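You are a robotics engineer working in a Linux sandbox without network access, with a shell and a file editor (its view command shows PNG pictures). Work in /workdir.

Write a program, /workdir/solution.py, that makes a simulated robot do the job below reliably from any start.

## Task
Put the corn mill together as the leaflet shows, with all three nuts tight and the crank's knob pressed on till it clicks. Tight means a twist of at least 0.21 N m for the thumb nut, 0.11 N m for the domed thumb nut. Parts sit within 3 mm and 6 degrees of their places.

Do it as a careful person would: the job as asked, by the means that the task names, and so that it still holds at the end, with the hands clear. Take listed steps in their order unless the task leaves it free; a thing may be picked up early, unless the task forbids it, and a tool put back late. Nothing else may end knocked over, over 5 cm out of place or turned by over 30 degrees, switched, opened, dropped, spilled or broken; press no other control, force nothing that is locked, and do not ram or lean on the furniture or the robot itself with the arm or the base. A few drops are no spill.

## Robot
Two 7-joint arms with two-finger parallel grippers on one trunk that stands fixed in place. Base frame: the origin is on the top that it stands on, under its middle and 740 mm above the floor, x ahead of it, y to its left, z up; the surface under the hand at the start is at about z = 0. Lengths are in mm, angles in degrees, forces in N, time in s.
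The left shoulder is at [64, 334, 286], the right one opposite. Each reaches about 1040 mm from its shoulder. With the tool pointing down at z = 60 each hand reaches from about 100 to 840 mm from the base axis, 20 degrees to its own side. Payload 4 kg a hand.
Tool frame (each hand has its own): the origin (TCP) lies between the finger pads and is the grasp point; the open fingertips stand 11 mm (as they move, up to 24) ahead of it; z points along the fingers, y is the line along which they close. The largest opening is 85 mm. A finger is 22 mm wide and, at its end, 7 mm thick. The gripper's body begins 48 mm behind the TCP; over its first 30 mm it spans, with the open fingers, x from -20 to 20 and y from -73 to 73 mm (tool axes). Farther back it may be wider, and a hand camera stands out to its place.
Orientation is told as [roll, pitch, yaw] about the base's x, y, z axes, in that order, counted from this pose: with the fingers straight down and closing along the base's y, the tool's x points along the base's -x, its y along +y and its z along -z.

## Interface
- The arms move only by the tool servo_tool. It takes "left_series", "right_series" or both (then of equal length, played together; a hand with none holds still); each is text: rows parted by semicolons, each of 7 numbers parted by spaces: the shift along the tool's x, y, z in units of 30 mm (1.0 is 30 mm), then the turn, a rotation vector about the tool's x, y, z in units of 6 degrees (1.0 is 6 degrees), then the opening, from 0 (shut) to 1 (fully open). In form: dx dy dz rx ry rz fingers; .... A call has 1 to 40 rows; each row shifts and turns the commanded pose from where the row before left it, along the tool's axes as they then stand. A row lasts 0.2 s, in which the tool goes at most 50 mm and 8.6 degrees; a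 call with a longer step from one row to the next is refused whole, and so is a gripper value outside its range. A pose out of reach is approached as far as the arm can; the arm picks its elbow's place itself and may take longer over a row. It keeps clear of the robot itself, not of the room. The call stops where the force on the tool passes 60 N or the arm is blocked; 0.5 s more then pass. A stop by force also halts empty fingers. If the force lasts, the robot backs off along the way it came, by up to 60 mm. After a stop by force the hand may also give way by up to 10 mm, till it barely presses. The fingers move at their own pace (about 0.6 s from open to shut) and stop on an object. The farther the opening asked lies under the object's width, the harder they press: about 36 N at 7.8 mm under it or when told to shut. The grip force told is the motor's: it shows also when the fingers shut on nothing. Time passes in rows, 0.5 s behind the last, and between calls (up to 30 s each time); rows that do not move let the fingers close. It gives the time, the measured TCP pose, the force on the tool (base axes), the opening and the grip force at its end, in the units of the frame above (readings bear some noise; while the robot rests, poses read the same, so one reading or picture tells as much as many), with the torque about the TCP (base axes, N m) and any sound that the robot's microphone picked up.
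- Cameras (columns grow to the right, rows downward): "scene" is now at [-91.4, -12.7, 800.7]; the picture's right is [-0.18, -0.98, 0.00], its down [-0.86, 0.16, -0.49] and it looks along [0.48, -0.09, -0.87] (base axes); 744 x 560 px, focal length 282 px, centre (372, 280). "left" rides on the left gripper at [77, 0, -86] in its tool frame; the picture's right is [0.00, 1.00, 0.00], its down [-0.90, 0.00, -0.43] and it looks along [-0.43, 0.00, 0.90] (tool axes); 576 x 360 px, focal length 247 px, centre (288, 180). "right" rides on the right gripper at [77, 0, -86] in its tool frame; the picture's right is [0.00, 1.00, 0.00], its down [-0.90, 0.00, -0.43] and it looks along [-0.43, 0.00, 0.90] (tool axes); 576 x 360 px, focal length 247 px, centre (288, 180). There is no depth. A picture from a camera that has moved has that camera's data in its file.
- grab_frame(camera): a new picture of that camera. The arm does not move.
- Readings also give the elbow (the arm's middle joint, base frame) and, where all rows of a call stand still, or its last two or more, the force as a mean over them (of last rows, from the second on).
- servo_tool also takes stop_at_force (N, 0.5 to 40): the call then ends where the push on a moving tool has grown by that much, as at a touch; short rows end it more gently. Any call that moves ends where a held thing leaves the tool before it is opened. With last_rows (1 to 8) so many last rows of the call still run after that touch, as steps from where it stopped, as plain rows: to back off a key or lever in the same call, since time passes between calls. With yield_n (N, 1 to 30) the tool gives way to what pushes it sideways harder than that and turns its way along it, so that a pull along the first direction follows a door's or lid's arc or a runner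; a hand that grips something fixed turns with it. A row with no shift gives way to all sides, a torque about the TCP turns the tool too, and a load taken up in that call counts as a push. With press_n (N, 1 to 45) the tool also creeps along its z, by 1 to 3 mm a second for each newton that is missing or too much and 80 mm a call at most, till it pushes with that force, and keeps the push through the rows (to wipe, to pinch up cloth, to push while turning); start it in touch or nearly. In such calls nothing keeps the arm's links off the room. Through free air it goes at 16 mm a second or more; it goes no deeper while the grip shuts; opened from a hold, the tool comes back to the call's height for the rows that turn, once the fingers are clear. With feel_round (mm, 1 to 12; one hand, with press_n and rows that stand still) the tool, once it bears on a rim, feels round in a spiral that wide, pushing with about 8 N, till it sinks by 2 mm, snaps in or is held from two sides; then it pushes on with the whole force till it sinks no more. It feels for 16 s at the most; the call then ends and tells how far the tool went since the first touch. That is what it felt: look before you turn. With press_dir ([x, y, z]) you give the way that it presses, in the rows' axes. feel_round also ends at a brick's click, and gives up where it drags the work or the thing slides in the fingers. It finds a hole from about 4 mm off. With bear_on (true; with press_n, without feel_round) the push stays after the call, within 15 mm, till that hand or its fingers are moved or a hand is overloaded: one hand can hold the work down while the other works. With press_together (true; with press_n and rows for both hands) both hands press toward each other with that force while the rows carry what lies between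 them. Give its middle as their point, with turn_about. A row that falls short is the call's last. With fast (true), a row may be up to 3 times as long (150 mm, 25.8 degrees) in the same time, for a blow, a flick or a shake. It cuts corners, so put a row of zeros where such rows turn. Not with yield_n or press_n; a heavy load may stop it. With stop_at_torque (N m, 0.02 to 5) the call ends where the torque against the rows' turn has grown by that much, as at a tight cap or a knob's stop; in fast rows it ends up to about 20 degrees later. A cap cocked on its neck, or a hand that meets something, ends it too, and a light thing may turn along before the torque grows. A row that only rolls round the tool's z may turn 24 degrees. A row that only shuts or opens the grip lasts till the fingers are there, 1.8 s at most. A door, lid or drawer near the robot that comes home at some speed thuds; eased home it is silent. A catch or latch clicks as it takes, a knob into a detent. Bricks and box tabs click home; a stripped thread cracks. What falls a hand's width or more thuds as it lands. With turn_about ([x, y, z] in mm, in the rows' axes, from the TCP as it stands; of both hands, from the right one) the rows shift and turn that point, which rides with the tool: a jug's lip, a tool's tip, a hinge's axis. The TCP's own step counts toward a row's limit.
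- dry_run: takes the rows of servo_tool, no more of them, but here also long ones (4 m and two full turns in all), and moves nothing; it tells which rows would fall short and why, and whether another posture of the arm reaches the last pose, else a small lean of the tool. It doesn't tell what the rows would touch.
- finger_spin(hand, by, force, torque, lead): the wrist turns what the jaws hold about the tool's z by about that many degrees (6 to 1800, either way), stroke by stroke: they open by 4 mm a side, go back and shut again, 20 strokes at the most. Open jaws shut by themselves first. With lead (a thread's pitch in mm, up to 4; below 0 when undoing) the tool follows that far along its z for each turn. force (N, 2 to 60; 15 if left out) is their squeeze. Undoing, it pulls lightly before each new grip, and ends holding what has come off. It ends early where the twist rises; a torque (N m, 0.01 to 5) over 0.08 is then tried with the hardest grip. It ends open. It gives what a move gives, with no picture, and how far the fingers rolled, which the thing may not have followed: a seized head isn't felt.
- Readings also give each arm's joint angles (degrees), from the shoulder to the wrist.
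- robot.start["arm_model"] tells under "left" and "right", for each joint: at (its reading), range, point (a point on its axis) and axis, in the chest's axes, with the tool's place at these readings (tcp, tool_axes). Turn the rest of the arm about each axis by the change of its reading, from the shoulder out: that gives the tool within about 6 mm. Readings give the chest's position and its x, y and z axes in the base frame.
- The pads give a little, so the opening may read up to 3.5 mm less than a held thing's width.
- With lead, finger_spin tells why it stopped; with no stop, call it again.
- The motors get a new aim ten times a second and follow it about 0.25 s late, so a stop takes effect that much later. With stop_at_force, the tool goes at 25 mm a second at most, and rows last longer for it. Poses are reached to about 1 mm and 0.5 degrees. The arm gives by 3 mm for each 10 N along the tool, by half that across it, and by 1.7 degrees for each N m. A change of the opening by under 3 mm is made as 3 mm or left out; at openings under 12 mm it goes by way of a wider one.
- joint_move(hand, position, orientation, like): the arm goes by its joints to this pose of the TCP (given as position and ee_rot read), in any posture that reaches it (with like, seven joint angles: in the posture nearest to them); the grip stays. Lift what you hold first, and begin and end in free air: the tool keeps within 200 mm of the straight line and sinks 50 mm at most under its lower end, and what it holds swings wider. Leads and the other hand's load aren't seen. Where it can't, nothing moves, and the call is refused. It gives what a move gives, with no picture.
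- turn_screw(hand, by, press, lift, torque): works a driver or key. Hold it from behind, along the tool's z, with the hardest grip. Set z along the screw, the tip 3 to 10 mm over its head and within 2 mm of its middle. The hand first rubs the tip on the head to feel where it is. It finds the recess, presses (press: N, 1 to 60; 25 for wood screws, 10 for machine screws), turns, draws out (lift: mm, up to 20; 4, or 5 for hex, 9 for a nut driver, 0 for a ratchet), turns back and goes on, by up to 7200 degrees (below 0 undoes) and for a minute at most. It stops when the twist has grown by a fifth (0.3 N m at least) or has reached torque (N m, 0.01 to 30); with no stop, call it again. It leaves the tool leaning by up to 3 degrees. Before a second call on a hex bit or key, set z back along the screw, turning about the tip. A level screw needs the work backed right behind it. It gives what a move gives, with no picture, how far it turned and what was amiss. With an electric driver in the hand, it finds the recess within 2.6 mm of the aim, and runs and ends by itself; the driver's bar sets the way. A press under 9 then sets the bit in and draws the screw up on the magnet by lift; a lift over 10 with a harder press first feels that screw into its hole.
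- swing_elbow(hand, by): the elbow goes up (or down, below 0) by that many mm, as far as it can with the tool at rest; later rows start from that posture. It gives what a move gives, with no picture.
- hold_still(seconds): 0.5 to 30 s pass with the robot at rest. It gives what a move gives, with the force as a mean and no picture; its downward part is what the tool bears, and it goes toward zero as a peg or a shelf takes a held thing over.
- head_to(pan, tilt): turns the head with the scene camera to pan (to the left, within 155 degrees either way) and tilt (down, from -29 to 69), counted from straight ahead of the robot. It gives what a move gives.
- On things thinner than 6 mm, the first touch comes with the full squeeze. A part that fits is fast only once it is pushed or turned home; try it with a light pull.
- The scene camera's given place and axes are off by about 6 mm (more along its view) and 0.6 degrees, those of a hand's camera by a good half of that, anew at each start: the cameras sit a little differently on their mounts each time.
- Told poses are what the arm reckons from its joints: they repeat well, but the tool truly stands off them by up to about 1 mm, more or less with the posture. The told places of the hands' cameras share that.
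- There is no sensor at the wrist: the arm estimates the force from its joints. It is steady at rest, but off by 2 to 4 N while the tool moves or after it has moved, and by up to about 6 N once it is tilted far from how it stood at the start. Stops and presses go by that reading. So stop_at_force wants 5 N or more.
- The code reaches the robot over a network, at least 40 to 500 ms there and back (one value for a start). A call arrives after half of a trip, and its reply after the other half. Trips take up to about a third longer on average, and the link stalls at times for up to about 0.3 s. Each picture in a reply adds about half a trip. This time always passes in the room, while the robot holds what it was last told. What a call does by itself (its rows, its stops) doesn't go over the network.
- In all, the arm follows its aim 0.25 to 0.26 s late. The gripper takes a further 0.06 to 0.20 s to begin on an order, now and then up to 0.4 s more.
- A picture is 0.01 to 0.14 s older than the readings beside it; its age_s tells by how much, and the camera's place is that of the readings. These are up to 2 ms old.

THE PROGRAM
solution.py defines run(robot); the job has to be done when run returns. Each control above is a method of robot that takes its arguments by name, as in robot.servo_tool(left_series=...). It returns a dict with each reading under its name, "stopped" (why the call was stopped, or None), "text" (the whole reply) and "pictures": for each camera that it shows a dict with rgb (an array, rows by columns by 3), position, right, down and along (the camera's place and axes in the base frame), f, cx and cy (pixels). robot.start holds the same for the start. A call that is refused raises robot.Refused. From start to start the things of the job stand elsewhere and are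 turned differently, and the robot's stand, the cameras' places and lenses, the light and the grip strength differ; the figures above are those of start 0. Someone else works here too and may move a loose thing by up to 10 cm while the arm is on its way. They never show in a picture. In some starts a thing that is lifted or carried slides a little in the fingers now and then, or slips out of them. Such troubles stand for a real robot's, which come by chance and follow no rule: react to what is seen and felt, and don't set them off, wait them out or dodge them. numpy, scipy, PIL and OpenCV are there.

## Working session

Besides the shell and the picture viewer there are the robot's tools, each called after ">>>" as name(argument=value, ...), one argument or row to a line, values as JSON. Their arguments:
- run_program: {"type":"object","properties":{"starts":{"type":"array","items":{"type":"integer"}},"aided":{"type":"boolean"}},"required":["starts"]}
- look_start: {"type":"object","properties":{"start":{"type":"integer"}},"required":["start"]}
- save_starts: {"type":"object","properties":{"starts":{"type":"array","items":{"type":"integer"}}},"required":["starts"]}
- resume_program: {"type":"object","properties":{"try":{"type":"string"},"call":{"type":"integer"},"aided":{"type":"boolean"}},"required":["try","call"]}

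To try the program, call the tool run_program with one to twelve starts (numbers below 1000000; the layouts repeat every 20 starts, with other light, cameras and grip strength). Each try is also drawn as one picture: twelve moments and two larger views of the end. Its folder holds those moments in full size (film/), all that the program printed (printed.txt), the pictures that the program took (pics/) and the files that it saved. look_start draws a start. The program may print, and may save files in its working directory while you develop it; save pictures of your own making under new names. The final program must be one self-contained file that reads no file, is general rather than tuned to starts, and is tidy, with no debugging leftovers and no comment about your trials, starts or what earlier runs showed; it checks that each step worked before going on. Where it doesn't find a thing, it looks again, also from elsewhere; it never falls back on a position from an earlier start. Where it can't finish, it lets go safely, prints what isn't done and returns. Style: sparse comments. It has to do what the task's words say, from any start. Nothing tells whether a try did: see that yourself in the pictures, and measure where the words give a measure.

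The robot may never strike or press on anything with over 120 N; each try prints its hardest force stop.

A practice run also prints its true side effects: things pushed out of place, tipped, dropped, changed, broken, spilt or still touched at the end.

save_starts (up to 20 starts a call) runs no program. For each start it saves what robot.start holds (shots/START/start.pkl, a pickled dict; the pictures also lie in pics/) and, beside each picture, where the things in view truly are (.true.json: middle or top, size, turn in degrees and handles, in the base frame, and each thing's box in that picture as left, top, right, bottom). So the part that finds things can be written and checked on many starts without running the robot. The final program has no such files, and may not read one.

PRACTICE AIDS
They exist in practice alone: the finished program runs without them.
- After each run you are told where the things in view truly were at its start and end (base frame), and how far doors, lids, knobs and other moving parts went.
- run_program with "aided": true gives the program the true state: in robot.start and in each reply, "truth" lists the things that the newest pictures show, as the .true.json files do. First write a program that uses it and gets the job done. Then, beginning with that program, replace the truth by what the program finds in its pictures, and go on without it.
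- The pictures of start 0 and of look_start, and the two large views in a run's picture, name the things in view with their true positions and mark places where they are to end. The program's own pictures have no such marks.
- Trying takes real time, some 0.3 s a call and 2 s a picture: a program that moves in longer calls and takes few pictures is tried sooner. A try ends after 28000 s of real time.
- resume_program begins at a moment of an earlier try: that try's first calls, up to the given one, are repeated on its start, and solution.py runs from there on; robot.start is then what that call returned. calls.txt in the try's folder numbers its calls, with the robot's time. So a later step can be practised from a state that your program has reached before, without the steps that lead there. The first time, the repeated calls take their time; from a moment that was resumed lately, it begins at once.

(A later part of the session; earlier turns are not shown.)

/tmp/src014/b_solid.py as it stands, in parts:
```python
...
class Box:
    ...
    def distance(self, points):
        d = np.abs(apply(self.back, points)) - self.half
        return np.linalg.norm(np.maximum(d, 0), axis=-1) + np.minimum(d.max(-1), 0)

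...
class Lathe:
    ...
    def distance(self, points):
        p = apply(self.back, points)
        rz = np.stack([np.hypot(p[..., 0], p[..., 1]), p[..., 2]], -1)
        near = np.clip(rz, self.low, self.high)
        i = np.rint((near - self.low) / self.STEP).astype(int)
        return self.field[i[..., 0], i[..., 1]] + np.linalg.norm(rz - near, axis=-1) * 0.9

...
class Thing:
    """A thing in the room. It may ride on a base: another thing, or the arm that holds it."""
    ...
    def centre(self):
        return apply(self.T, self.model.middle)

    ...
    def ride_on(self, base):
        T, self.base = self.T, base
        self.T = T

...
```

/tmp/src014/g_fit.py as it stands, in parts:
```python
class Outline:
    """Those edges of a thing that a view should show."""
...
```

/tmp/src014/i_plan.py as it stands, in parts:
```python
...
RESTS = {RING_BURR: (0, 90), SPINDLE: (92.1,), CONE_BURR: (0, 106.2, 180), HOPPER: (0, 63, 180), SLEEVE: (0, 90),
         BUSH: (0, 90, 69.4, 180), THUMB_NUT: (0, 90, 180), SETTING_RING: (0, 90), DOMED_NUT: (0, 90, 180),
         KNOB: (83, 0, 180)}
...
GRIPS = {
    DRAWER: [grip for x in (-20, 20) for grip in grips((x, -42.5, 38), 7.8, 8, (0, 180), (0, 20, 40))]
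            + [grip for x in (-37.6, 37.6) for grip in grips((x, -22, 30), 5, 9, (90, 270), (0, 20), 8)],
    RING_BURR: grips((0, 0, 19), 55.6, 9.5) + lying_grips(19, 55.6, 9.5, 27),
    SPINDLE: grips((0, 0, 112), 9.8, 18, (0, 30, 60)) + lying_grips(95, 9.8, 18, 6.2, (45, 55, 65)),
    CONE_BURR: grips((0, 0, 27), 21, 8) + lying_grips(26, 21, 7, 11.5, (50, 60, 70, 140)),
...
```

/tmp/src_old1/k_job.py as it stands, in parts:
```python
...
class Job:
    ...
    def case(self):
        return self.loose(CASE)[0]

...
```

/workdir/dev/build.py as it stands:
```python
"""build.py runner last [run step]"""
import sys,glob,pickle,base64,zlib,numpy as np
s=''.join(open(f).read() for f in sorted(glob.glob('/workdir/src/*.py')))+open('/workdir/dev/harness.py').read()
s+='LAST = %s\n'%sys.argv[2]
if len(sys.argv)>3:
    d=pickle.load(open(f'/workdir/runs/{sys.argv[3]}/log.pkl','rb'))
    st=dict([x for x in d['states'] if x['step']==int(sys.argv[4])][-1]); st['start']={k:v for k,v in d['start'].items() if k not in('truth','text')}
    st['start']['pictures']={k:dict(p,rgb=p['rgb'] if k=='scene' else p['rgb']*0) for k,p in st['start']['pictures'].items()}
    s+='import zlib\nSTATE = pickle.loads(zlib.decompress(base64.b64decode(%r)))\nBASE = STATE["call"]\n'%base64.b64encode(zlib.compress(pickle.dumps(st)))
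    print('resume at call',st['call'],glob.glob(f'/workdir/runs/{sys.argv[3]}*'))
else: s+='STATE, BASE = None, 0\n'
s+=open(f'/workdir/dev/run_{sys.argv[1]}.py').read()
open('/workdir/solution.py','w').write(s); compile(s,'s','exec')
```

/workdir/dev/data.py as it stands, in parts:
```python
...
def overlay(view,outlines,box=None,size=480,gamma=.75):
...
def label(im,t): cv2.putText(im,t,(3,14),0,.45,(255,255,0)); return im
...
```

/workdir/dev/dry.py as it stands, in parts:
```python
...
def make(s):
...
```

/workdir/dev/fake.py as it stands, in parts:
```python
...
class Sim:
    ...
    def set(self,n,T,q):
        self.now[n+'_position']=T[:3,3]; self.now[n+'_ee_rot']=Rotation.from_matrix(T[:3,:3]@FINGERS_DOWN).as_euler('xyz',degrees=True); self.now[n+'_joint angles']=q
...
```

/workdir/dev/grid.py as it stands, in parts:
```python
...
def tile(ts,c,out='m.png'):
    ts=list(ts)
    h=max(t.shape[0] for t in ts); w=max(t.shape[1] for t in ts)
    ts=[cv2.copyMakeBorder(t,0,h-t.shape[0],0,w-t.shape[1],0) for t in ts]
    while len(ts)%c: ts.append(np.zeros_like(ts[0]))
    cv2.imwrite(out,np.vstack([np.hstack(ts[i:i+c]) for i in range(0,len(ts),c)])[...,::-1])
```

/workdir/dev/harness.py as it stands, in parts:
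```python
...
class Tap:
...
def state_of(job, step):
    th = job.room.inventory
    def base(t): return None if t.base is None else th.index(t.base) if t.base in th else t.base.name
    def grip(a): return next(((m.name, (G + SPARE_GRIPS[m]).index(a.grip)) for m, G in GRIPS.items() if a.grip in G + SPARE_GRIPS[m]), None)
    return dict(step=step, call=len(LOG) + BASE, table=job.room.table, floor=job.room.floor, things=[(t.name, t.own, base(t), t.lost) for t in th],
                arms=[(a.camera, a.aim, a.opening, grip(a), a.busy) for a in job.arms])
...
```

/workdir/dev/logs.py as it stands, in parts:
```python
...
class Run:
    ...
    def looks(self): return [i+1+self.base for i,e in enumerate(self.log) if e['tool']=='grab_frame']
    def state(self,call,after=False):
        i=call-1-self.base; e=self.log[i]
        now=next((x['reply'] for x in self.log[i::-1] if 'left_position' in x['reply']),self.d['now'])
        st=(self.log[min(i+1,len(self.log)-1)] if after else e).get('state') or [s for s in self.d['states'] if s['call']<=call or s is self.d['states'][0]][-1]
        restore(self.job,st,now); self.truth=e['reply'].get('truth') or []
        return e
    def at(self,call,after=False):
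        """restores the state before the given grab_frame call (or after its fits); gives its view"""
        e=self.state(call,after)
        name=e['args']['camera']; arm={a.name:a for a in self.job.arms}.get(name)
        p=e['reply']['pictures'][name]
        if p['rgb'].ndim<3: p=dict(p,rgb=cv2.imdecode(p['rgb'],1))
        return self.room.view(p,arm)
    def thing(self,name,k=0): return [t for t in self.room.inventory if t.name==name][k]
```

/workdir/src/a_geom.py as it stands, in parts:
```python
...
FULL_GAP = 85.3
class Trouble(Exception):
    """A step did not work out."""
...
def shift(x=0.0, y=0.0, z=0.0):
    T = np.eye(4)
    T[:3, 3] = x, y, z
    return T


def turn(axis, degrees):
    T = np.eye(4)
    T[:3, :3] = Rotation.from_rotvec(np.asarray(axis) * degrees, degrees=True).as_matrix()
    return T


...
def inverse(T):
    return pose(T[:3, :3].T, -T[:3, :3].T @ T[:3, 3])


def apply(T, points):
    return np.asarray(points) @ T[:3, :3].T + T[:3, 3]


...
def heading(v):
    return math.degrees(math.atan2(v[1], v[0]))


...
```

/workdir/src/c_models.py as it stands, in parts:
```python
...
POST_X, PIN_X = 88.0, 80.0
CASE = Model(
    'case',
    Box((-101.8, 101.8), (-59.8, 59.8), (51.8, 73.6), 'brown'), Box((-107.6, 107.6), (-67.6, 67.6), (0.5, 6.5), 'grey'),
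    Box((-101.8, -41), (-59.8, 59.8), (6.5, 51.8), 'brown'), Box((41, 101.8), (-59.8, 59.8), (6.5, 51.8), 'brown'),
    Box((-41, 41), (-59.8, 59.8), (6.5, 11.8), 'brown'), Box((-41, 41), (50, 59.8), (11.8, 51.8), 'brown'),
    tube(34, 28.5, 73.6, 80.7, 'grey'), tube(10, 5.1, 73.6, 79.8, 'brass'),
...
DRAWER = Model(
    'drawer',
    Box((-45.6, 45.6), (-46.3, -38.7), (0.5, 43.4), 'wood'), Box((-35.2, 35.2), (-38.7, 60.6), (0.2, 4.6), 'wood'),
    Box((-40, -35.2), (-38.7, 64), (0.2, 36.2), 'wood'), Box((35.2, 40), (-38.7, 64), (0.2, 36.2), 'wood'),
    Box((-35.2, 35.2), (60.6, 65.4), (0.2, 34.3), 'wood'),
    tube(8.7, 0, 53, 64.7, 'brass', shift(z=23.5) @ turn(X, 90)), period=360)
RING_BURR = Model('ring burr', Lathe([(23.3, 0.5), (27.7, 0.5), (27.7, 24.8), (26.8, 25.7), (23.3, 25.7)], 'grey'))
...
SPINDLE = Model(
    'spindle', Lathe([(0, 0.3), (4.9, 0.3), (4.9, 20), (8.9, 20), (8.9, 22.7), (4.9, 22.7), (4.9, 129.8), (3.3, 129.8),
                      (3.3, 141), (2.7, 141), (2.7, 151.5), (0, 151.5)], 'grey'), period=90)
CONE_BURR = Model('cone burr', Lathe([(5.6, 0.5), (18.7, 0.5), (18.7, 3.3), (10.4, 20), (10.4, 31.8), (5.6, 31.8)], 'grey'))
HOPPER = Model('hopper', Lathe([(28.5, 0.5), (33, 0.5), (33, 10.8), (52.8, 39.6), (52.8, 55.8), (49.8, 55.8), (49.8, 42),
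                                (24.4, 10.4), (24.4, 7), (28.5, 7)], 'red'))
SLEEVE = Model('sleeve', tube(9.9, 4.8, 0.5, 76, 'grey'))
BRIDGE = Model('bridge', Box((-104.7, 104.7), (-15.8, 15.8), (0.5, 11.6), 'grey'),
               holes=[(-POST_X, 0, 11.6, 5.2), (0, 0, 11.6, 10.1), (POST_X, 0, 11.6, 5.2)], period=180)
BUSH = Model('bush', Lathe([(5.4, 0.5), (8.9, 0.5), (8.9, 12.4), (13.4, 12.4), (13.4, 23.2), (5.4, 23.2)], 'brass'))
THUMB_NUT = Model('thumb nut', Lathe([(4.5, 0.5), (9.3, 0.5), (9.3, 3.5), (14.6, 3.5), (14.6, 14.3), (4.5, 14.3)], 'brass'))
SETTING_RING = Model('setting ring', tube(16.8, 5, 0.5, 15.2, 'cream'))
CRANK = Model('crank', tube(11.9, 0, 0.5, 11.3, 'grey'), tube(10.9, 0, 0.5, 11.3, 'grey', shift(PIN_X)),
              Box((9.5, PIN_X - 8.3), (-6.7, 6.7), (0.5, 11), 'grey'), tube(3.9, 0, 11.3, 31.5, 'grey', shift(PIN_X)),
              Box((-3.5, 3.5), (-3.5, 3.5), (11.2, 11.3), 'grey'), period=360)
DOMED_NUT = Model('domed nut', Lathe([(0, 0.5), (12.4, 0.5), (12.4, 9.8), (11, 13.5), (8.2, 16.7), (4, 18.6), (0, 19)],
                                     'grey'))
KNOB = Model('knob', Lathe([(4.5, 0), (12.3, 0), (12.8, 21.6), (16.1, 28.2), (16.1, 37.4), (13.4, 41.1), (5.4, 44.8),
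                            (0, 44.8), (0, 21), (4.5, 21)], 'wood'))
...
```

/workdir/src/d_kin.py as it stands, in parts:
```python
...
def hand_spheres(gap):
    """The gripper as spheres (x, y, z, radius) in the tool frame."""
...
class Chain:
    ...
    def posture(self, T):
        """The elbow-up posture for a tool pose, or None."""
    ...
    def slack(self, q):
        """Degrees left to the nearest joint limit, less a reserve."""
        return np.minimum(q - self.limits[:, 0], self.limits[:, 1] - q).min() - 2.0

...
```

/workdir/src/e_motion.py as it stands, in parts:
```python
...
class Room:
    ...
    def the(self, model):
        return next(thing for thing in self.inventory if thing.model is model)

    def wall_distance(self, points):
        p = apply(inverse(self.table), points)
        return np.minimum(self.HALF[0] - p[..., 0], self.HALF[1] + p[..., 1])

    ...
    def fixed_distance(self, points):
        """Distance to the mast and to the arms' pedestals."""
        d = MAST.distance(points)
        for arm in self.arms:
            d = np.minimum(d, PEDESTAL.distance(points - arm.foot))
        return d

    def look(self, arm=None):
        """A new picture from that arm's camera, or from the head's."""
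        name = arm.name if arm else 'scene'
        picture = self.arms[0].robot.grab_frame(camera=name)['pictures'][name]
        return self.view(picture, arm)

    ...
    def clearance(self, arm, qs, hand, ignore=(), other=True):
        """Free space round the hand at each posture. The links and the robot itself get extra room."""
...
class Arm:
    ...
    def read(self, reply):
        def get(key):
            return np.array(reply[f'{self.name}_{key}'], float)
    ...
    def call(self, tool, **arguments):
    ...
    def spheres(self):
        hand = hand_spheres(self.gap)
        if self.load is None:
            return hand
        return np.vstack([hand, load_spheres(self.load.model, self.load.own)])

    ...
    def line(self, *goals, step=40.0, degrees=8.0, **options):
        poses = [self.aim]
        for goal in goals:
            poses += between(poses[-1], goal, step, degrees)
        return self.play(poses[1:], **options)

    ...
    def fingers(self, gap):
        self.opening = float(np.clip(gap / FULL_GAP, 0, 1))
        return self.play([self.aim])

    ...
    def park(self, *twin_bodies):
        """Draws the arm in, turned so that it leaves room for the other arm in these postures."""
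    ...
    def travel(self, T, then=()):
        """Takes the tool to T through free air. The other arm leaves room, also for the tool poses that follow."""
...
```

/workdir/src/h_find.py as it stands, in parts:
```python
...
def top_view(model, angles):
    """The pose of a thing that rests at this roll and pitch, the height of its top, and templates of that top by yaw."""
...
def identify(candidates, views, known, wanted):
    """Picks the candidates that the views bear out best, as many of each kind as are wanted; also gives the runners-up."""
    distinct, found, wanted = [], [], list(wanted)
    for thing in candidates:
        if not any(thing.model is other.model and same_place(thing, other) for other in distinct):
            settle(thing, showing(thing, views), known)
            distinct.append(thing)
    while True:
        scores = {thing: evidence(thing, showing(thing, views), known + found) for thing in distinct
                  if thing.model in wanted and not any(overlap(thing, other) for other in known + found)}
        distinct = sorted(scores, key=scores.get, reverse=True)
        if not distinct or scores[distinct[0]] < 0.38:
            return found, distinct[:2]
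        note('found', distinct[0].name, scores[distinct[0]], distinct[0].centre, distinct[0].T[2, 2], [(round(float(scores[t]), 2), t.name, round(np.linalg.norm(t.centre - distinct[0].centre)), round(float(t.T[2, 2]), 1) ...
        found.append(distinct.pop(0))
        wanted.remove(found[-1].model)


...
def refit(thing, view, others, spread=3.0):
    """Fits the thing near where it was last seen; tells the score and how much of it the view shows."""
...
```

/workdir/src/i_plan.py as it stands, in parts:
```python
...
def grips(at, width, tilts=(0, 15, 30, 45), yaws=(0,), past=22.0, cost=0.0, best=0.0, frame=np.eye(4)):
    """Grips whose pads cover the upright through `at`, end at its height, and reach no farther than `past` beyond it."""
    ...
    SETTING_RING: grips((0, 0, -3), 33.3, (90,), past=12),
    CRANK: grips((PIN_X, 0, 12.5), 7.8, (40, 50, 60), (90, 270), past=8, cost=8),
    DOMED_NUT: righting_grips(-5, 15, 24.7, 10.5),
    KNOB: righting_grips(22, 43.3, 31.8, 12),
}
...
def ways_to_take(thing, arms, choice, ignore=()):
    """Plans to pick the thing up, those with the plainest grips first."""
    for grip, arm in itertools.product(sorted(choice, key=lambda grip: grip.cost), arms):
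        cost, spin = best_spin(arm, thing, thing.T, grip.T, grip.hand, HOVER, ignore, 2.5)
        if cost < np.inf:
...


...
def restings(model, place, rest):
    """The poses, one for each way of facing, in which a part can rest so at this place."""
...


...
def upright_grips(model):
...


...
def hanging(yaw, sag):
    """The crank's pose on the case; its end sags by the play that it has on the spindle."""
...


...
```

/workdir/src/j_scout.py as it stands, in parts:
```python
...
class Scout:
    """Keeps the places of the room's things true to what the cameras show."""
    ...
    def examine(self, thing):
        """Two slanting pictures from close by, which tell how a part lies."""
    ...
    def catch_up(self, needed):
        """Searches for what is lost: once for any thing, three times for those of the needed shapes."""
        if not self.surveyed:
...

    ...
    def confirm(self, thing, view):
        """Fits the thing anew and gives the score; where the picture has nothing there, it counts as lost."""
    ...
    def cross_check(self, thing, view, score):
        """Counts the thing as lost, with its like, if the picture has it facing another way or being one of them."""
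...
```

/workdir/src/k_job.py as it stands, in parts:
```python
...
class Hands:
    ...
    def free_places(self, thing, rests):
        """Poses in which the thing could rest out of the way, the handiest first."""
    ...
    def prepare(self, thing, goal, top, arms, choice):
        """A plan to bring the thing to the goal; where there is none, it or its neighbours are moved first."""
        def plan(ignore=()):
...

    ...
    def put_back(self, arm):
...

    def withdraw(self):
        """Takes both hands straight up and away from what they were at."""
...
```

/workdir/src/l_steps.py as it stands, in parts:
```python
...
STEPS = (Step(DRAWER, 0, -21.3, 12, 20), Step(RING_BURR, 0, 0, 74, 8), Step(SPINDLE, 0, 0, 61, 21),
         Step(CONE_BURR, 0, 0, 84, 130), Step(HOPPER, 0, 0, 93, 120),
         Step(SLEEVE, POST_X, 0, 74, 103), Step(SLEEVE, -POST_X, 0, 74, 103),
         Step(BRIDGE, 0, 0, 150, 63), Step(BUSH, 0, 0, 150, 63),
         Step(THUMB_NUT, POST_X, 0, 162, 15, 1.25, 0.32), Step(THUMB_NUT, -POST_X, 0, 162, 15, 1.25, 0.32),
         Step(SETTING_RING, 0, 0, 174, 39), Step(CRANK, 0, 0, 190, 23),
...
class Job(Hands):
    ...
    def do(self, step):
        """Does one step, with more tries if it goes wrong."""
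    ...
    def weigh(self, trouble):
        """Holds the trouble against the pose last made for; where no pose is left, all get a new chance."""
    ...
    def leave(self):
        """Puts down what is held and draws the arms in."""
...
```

```bash
cd /workdir; cat > dev/run_drop.py <<'E'

TRUE_NAMES={'CASE':'corn mill case','DRAWER':'meal drawer','BUSH':'brass bush','DOMED_NUT':'domed thumb nut','KNOB':'crank knob'}
def true_name(m): return next((v for k,v in TRUE_NAMES.items() if globals()[k] is m), m.name)
def compare(th):
    for e in LOG[::-1][:30]:
        c=[t for t in e['reply'].get('truth') or [] if t['name']==true_name(th.model)]
        if c:
            t=min(c,key=lambda t:np.linalg.norm(np.array(t['centre'])-th.centre)); h=th.hull
            return note('COMPARE',th.name,'lost' if th.lost else 'found','belief',(h.min(0)+h.max(0))/2,th.T[2,:3],'truth',t['centre'],t['tilt'],t['yaw'],t['foot_top_z'])
    note('COMPARE',th.name,'lost' if th.lost else 'found','no truth')
def run(robot):
    tap, states = Tap(robot, robot.start), []
    def save(): pickle.dump(dict(start=robot.start, now=robot.start, states=states, state=None), open('log.pkl', 'wb'))
    rnd=np.random.default_rng(int(abs(sum(robot.start['left_position'])+sum(robot.start['right_position']))*10)+SEED)
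    job = Job(tap); JOB.append(job); room=job.room
    search, take, due = job.scout.search, job.take, set()
    def search_():
        wanted=[t for t in room.inventory if t.lost and t.own is not None]
        views=search()
        for t in wanted: compare(t)
        return views
    def take_(thing, plan):
        take(thing, plan)
        if thing.model not in due: return
        due.discard(thing.model); arm=plan.arm
        places=job.free_places(thing,[(0,0)])
        for n in range(600):
            phi=rnd.uniform(*((110,150) if n<300 and rnd_high else (70,110)))
            a=rnd.uniform(0,2*np.pi)
            T=turn(Z,rnd.uniform(0,360))@turn([np.cos(a),np.sin(a),0],phi)@shift(*-thing.model.middle)
            h=rnd.uniform(40,80+n%300/2)
            T=shift(*places[rnd.integers(len(places))%(3*len(places)//8+1)][:2,3],h-apply(T,thing.model.hull)[:,2].min())@T
            tool=T@inverse(thing.own); q=arm.chain.posture(tool); hand=hand_spheres(FULL_GAP)
            if q is None or tool[2,2]>0.3 or arm.chain.slack(q)<8 or room.clearance(arm,q,np.vstack([hand,arm.spheres()]),other=False)[0]<25 or (apply(tool,hand[:,:3])[:,2]-hand[:,3]).min()<30: continue
            try: arm.travel(tool)
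            except NoWay: continue
            note('DROP',thing.name,phi,h,T[:3,3])
            arm.load=None; thing.ride_on(None); thing.lost=True
            arm.fingers(FULL_GAP); arm.call('hold_still',seconds=1)
            arm.line(shift(*-tool[:3,2]*60)@tool); arm.setbacks=[]; room.errand=None
            raise Trouble('dropped on purpose')
    job.scout.search, job.take = search_, take_
    def stand_up(model):
        for attempt in range(5):
            try:
                if attempt: job.withdraw()
                job.scout.catch_up([model])
                for arm in job.arms:
                    if arm.load: job.put_back(arm)
                th=room.the(model)
                if th.lost: return note('RESULT',model.name,'lost')
                if model in due:
                    plans=sorted(ways_to_take(th,job.arms,GRIPS[model]),key=lambda p:p.cost-abs(p.grip.tilt)/2)
                    if not plans: return note('RESULT',model.name,'no take')
                    job.take(th,plans[0]); job.put_back(plans[0].arm); return note('RESULT',model.name,'not dropped')
                ups=GRIPS[model] if model in (DRAWER,CRANK) else upright_grips(model)
                k=[s.model for s in STEPS].index(model); seat=hanging(0,0) if model is CRANK else STEPS[k].seat
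                job.prepare(th,job.case.T@seat,60,job.arms,ups)
                if th.T[2,2]>.99:
                    job.scout.examine(th); compare(th)
                return note('RESULT',model.name,'done')
            except Trouble as t:
                note('TROUBLE',str(t)); job.weigh(t)
                if isinstance(t,NoPlan): break
        note('RESULT',model.name,'failed')
    try:
        job.arms[0].call('hold_still', seconds=0.5); states.append(state_of(job,0)); save()
        job.scout.catch_up([CASE])
        late=[CRANK]+list(rnd.choice([THUMB_NUT,DOMED_NUT,KNOB,SETTING_RING],2,replace=False))
        early=list(rnd.choice([DRAWER,RING_BURR,SPINDLE,CONE_BURR,HOPPER,SLEEVE,BRIDGE,BUSH],5,replace=False))
        note('plan',[m.name for m in late+early])
        for m in late:
            note('=== stand up',m.name); due.add(m); rnd_high=rnd.random()<.6; job.weigh(None); stand_up(m); due.clear(); job.withdraw()
        due.update(early)
        for i,step in enumerate(STEPS[:9]):
            if not due: break
            rnd_high=rnd.random()<.6
            job.arms[0].call('hold_still', seconds=0.5); states.append(state_of(job,i)); note('=== step',i); save()
            dropped=step.model in due; ok=job.do(step)
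            if dropped or not ok: note('RESULT',step.model.name,'fitted' if ok else 'failed')
            if not ok and i in (1,2,5,6,7): break
        job.leave(); room.look(); print('end')
    except Exception:
        note(traceback.format_exc()[-1500:]); print(traceback.format_exc()[-150:])
    finally:
        save()
SEED=0
E
python dev/build.py drop "range(15)"; cat > /tmp/dry_drop.py <<'E'
exec(open('/workdir/dev/dry.py').read().split("if __name__")[0])
sim,job0=make(int(sys.argv[1]))
LOG,JOB=[],[]; Tap=lambda r,s:r; Job=lambda r:job0; state_of=lambda *a:None
import os; os.chdir('/tmp')
def note(*a):
    if a[0] in('DROP','RESULT','plan','TROUBLE','set aside') or 'Trace' in str(a[0]): print(*a,flush=True)
def search(self):
    for t in self.room.inventory:
        if t.own is not None and t.lost:
            t.lost=False
            if t.centre[2]>40+t.model.radius*.3: t.own=resting_(t)
def resting_(t): return restings(t.model,t.centre,RESTS[t.model][min(1,len(RESTS[t.model])-1)])[0]
Scout.search=search; Scout.examine=lambda *a:[]
for a in job0.arms: a.park()
exec(open('/workdir/dev/run_drop.py').read()); run(sim)
E
export OMP_NUM_THREADS=1 OPENBLAS_NUM_THREADS=1; (timeout 400 python /tmp/dry_drop.py 1 > /tmp/d1.txt 2>&1 &); timeout 400 python /tmp/dry_drop.py 4 > /tmp/d4.txt 2>&1; sleep 20; cut -c1-200 /tmp/d1.txt /tmp/d4.txt
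```

```text
plan ['crank', 'thumb nut', 'domed nut', 'hopper', 'ring burr', 'bush', 'spindle', 'drawer']
DROP crank 72.1561468958529 50.38265695539621 [ 497.38 -620.6    61.5 ]
TROUBLE dropped on purpose
TROUBLE no grip suits the crank
RESULT crank failed
DROP thumb nut 121.07563430707371 170.32605221887457 [428.28 298.54 190.04]
TROUBLE dropped on purpose
set aside thumb nut [424.75 293.27   0.  ] [0. 0. 1.]
RESULT thumb nut done
DROP domed nut 92.50758626955628 71.57669559559034 [ 237.92 -482.64   84.36]
TROUBLE dropped on purpose
set aside domed nut [ 288.02 -563.98    0.  ] [0. 0. 1.]
RESULT domed nut done
DROP drawer 85.54246234015216 55.7494758208758 [542.82 401.37 104.44]
drawer: dropped on purpose
TROUBLE dropped on purpose
set aside drawer [535.23 380.32   0.  ] [0. 0. 1.]
RESULT drawer fitted
DROP ring burr 84.79487750816692 61.84564961924058 [381.99 390.48  89.31]
ring burr: dropped on purpose
TROUBLE dropped on purpose
RESULT ring burr fitted
DROP spindle 121.64511722795174 92.21159107278879 [136.84  94.3  172.89]
spindle: dropped on purpose
TROUBLE dropped on purpose
RESULT spindle fitted
DROP hopper 111.03558059674066 62.97432146623443 [577.15 353.39 132.28]
hopper: dropped on purpose
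TROUBLE dropped on purpose
set aside hopper [539.26 318.81  29.18] [-0.89  0.    0.45]
RESULT hopper fitted
DROP bush 87.40033186395081 71.43254808825344 [ 260.88 -442.15   84.09]
bush: dropped on purpose
TROUBLE dropped on purpose
RESULT bush fitted
end
plan ['crank', 'thumb nut', 'setting ring', 'bridge', 'drawer', 'sleeve', 'hopper', 'ring burr']
DROP crank 112.5183381061345 80.12916400637029 [ 593.14 -411.33   95.44]
TROUBLE dropped on purpose
TROUBLE no grip suits the crank
RESULT crank failed
DROP thumb nut 86.80381857145804 64.5828307348917 [199.02 -66.39  78.95]
TROUBLE dropped on purpose
set aside thumb nut [ 175.28 -149.85   14.6 ] [-1.  0.  0.]
set aside thumb nut [ 182.68 -149.85    0.  ] [0. 0. 1.]
RESULT thumb nut done
DROP setting ring 110.52735216287692 94.40039751292927 [ 252.14 -222.41  115.42]
TROUBLE dropped on purpose
set aside setting ring [ 336.57 -194.23    0.  ] [0. 0. 1.]
RESULT setting ring done
set aside hopper [316.23 487.82   0.  ] [0. 0. 1.]
DROP hopper 70.50578172953739 56.55740884989201 [337.7  472.22  93.12]
drawer: dropped on purpose
TROUBLE dropped on purpose
DROP drawer 100.0728506780598 67.54372388616943 [ 257.19 -477.68  141.88]
drawer: dropped on purpose
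TROUBLE dropped on purpose
RESULT drawer fitted
DROP ring burr 95.11206083654126 87.52347459176434 [522.92 477.61 117.27]
ring burr: dropped on purpose
TROUBLE dropped on purpose
set aside ring burr [504.96 478.08  27.7 ] [-1.  0.  0.]
RESULT ring burr fitted
DROP sleeve 72.14972610442409 81.07883748713647 [286.91 430.2   90.17]
sleeve: dropped on purpose
TROUBLE dropped on purpose
RESULT sleeve fitted
DROP bridge 74.26318015705026 68.52814303981876 [495.59 448.07 159.78]
bridge: dropped on purpose
TROUBLE dropped on purpose
RESULT bridge fitted
end
```

```bash
cd /workdir; cat > /tmp/dbg.py <<'E'
exec(open('/workdir/dev/dry.py').read().split("if __name__")[0])
sim,job=make(4)
th=job.room.the(CRANK); print(th.centre)
for a in job.arms: a.park()
for yaw in range(0,360,45):
    th.own=shift(593,-411)@turn(Z,yaw)@top_view(CRANK,(90,0))[0]
    takes=list(ways_to_take(th,job.arms,SPARE_GRIPS[CRANK]))
    print(yaw,[(p.arm.name[0],p.grip.tilt,round(p.cost)) for p in takes],min(o.distance(th.hull).min() for o in job.room.things if o is not th).round(), job.room.wall_distance(th.hull).min().round(), job.room.fixed_distance(th.hull).min().round())
E
python /tmp/dbg.py
```

```text
[211.91 -59.76  16.  ]
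0 [] 100.0 37.0 394.0
45 [] 87.0 46.0 404.0
90 [] 74.0 73.0 423.0
135 [] 81.0 55.0 396.0
180 [('r', -60, 29), ('r', 60, 36)] 102.0 37.0 397.0
225 [('l', -40, 36), ('r', -40, 32), ('l', 40, 23), ('l', -50, 42), ('r', -50, 28), ('l', 50, 32), ('r', 50, 38), ('r', -60, 31), ('r', 60, 38)] 104.0 41.0 407.0
270 [('r', -40, 29), ('r', -50, 29), ('r', 50, 38)] 78.0 72.0 434.0
315 [] 75.0 41.0 408.0
```

```bash
cd /workdir; python - <<'E'
p='src/i_plan.py'; s=open(p).read()
s=s.replace('''    CRANK: grips((PIN_X, 0, 12.5), 7.8, (40, 50, 60), (90, 270), past=8, cost=8),
''','''    CRANK: grips((PIN_X, 0, 12.5), 7.8, (40, 50, 60), (90, 270), past=8, cost=8)
           + [grip for roll in (-90, 90) for grip in grips((0, 0, -6), 11.8, (0, 30), (0, 180), frame=shift(36, 0, 6) @ turn(X, roll))],
''')
open(p,'w').write(s)
E
python dev/build.py drop "range(15)"; export OMP_NUM_THREADS=1 OPENBLAS_NUM_THREADS=1; timeout 100 python /tmp/dry_drop.py 4 | head -6 | cut -c1-200
```

```text
plan ['crank', 'thumb nut', 'setting ring', 'bridge', 'drawer', 'sleeve', 'hopper', 'ring burr']
DROP crank 112.5183381061345 80.12916400637029 [ 593.14 -411.33   95.44]
TROUBLE dropped on purpose
set aside crank [ 573.72 -452.71   11.78] [0. 1. 0.]
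set aside crank [ 505.88 -464.81    0.  ] [0. 0. 1.]
RESULT crank done
Traceback (most recent call last):
  File "<string>", line 73, in run
  File "<string>", line 55, in stand_up
  File "<string>", line 37, in take_
  File "/tmp/dry_drop.py", line 6, in note
    if a[0] in('DROP','RESULT','plan','TROUBLE','set aside') or 'Trace' in str(a[0]): print(*a,flush=True)
                                                                                      ~~~~~^^^^^^^^^^^^^^^
BrokenPipeError: [Errno 32] Broken pipe

During handling of the above exception, another exception occurred:

Traceback (most recent call last):
  File "/tmp/dry_drop.py", line 15, in <module>
    exec(open('/workdir/dev/run_drop.py').read()); run(sim)
                                                   ~~~^^^^^
  File "<string>", line 84, in run
  File "/tmp/dry_drop.py", line 6, in note
    if a[0] in('DROP','RESULT','plan','TROUBLE','set aside') or 'Trace' in str(a[0]): print(*a,flush=True)
                                                                                      ~~~~~^^^^^^^^^^^^^^^
BrokenPipeError: [Errno 32] Broken pipe
Exception ignored on flushing sys.stdout:
BrokenPipeError: [Errno 32] Broken pipe
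```

```bash
cd /workdir; cat > /tmp/t_search.py <<'E'
exec(open('/workdir/dev/slides.py').read().split("if __name__")[0])
def note(*a): print(*[round(float(x),2) if isinstance(x,(float,np.floating)) else x for x in a])
for name,model,calls in (('015_start5',BUSH,(247,251,253,264,266)),('015_start7',SPINDLE,(153,155,157,160)),('015_start2',DRAWER,(71,72,73,76,78))):
    R=Run(name); calls=[c for c in calls if c in R.looks()]; views=[R.at(c) for c in calls]; R.state(calls[0]); sc=R.job.scout
    sc.cells=R.job.scout.cells
    it=iter([views[:2]]+[[]]*9); sc.sweep=lambda *a: next(it)
    more=iter(views[2:]); sc.look_closely=lambda *a: next(more,None)
    t0=time.time(); sc.search(); th=R.room.the(model); print(name,th.lost,th.centre,th.T[2,:3],sc.examined and 'examined',R.room.floor,time.time()-t0)
    if th.base is None and not th.lost:
        try: sc.cross_check(th,views[-1],sc.confirm(th,views[-1]))
        except Trouble as t: print(t)
E
export OMP_NUM_THREADS=1 OPENBLAS_NUM_THREADS=1; python /tmp/t_search.py 2>&1 | cut -c1-220
```

```text
found bush 0.53 [ 480.64 -244.94   11.35] -1.0 [(0.31, 'bush', 2, 0.4), (0.3, 'bush', 12, 0.0)]
found bush 0.45 [ 481.02 -245.32   11.35] -1.0 [(0.3, 'bush', 4, 1.0), (0.29, 'bush', 5, 1.0)]
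still lost []
015_start5 False [ 481.02 -245.32   11.35] [-0.  0. -1.] examined 100.0 6.12756609916687
confirm bush 0.27 1.0 [6.89 1.62 0.  ] -0.0
the bush is not where it was
standing 0.46
still lost []
015_start7 False [  7.5  159.93  83.9 ] [0. 0. 1.] set() 100.0 1.3356502056121826
found drawer 0.52 [254.21 106.55  21.8 ] 1.0 [(0.5, 'drawer', 27, 1.0), (0.47, 'drawer', 3, -1.0)]
found drawer 0.53 [255.82 107.53  24.8 ] -1.0 [(0.47, 'drawer', 4, 1.0), (0.44, 'drawer', 25, 1.0)]
found drawer 0.53 [255.79 107.52  24.8 ] -1.0 [(0.47, 'drawer', 4, 1.0), (0.44, 'drawer', 25, 1.0)]
still lost []
015_start2 False [255.79 107.52  24.8 ] [-0.    0.07 -1.  ] set() 100.0 34.80082941055298
confirm drawer 0.53 0.95 [0.07 0.01 0.  ] 0.02
rivals [0.18 0.24 0.26]
```

```bash
cd /workdir; cat > /tmp/t_dr.py <<'E'
exec(open('/workdir/dev/slides.py').read().split("if __name__")[0])
R=Run('015_start2'); ims=[]
for c in (71,73,76,78):
    if c not in R.looks(): continue
    v=R.at(c,True); R.state(77,True); d=R.room.the(DRAWER); others=[t for t in R.room.things if t is not d]
    yaw=heading(d.T[:,0])
    for rest,by in (((0,0),0),((-4,180),180)):
        th=Thing(DRAWER,shift(*d.centre[:2])@turn(Z,yaw+by)@top_view(DRAWER,rest)[0]); s=refit(th,v,others); o=Outline(v,th,others)
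        ims.append(label(overlay(v,[o],size=380),'%d %s %.2f n%d'%(c,rest,s[0],len(o.edges))))
tile(ims,4)
E
python /tmp/t_dr.py
```

```text
(no output)
```

View /workdir/m.png

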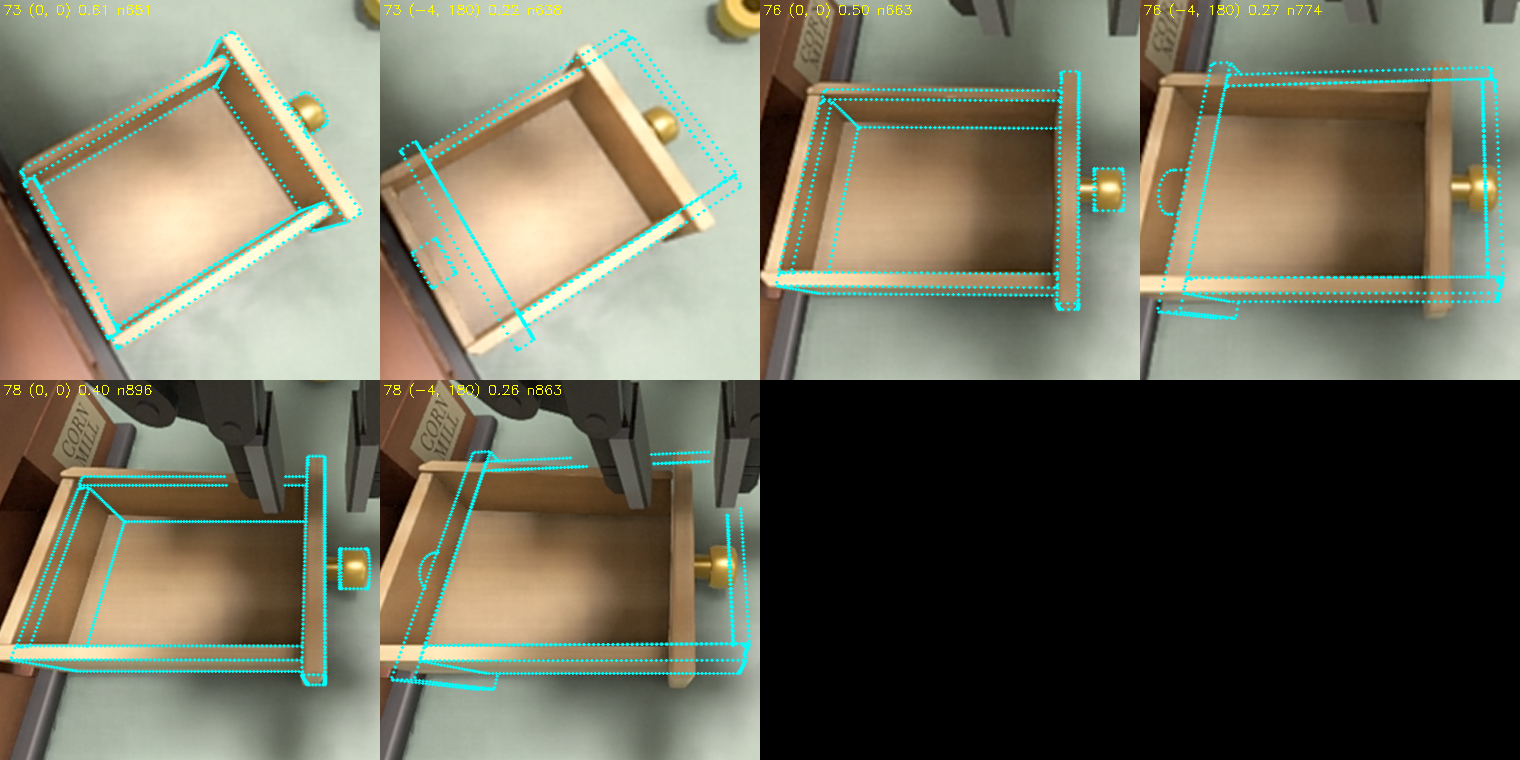

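```bash
cd /workdir; python - <<'E'
p='src/h_find.py'; s=open(p).read()
s=s.replace("distinct = sorted(scores, key=scores.get, reverse=True)","distinct = sorted(scores, key=lambda thing: 0.08 * (thing.model is DRAWER and thing.T[2, 2] < 0.9) - scores[thing])")
open(p,'w').write(s)
E
python dev/build.py drop "range(15)"; rm -rf old/src016; cp -r src old/src016
```

```text
(no output)
```

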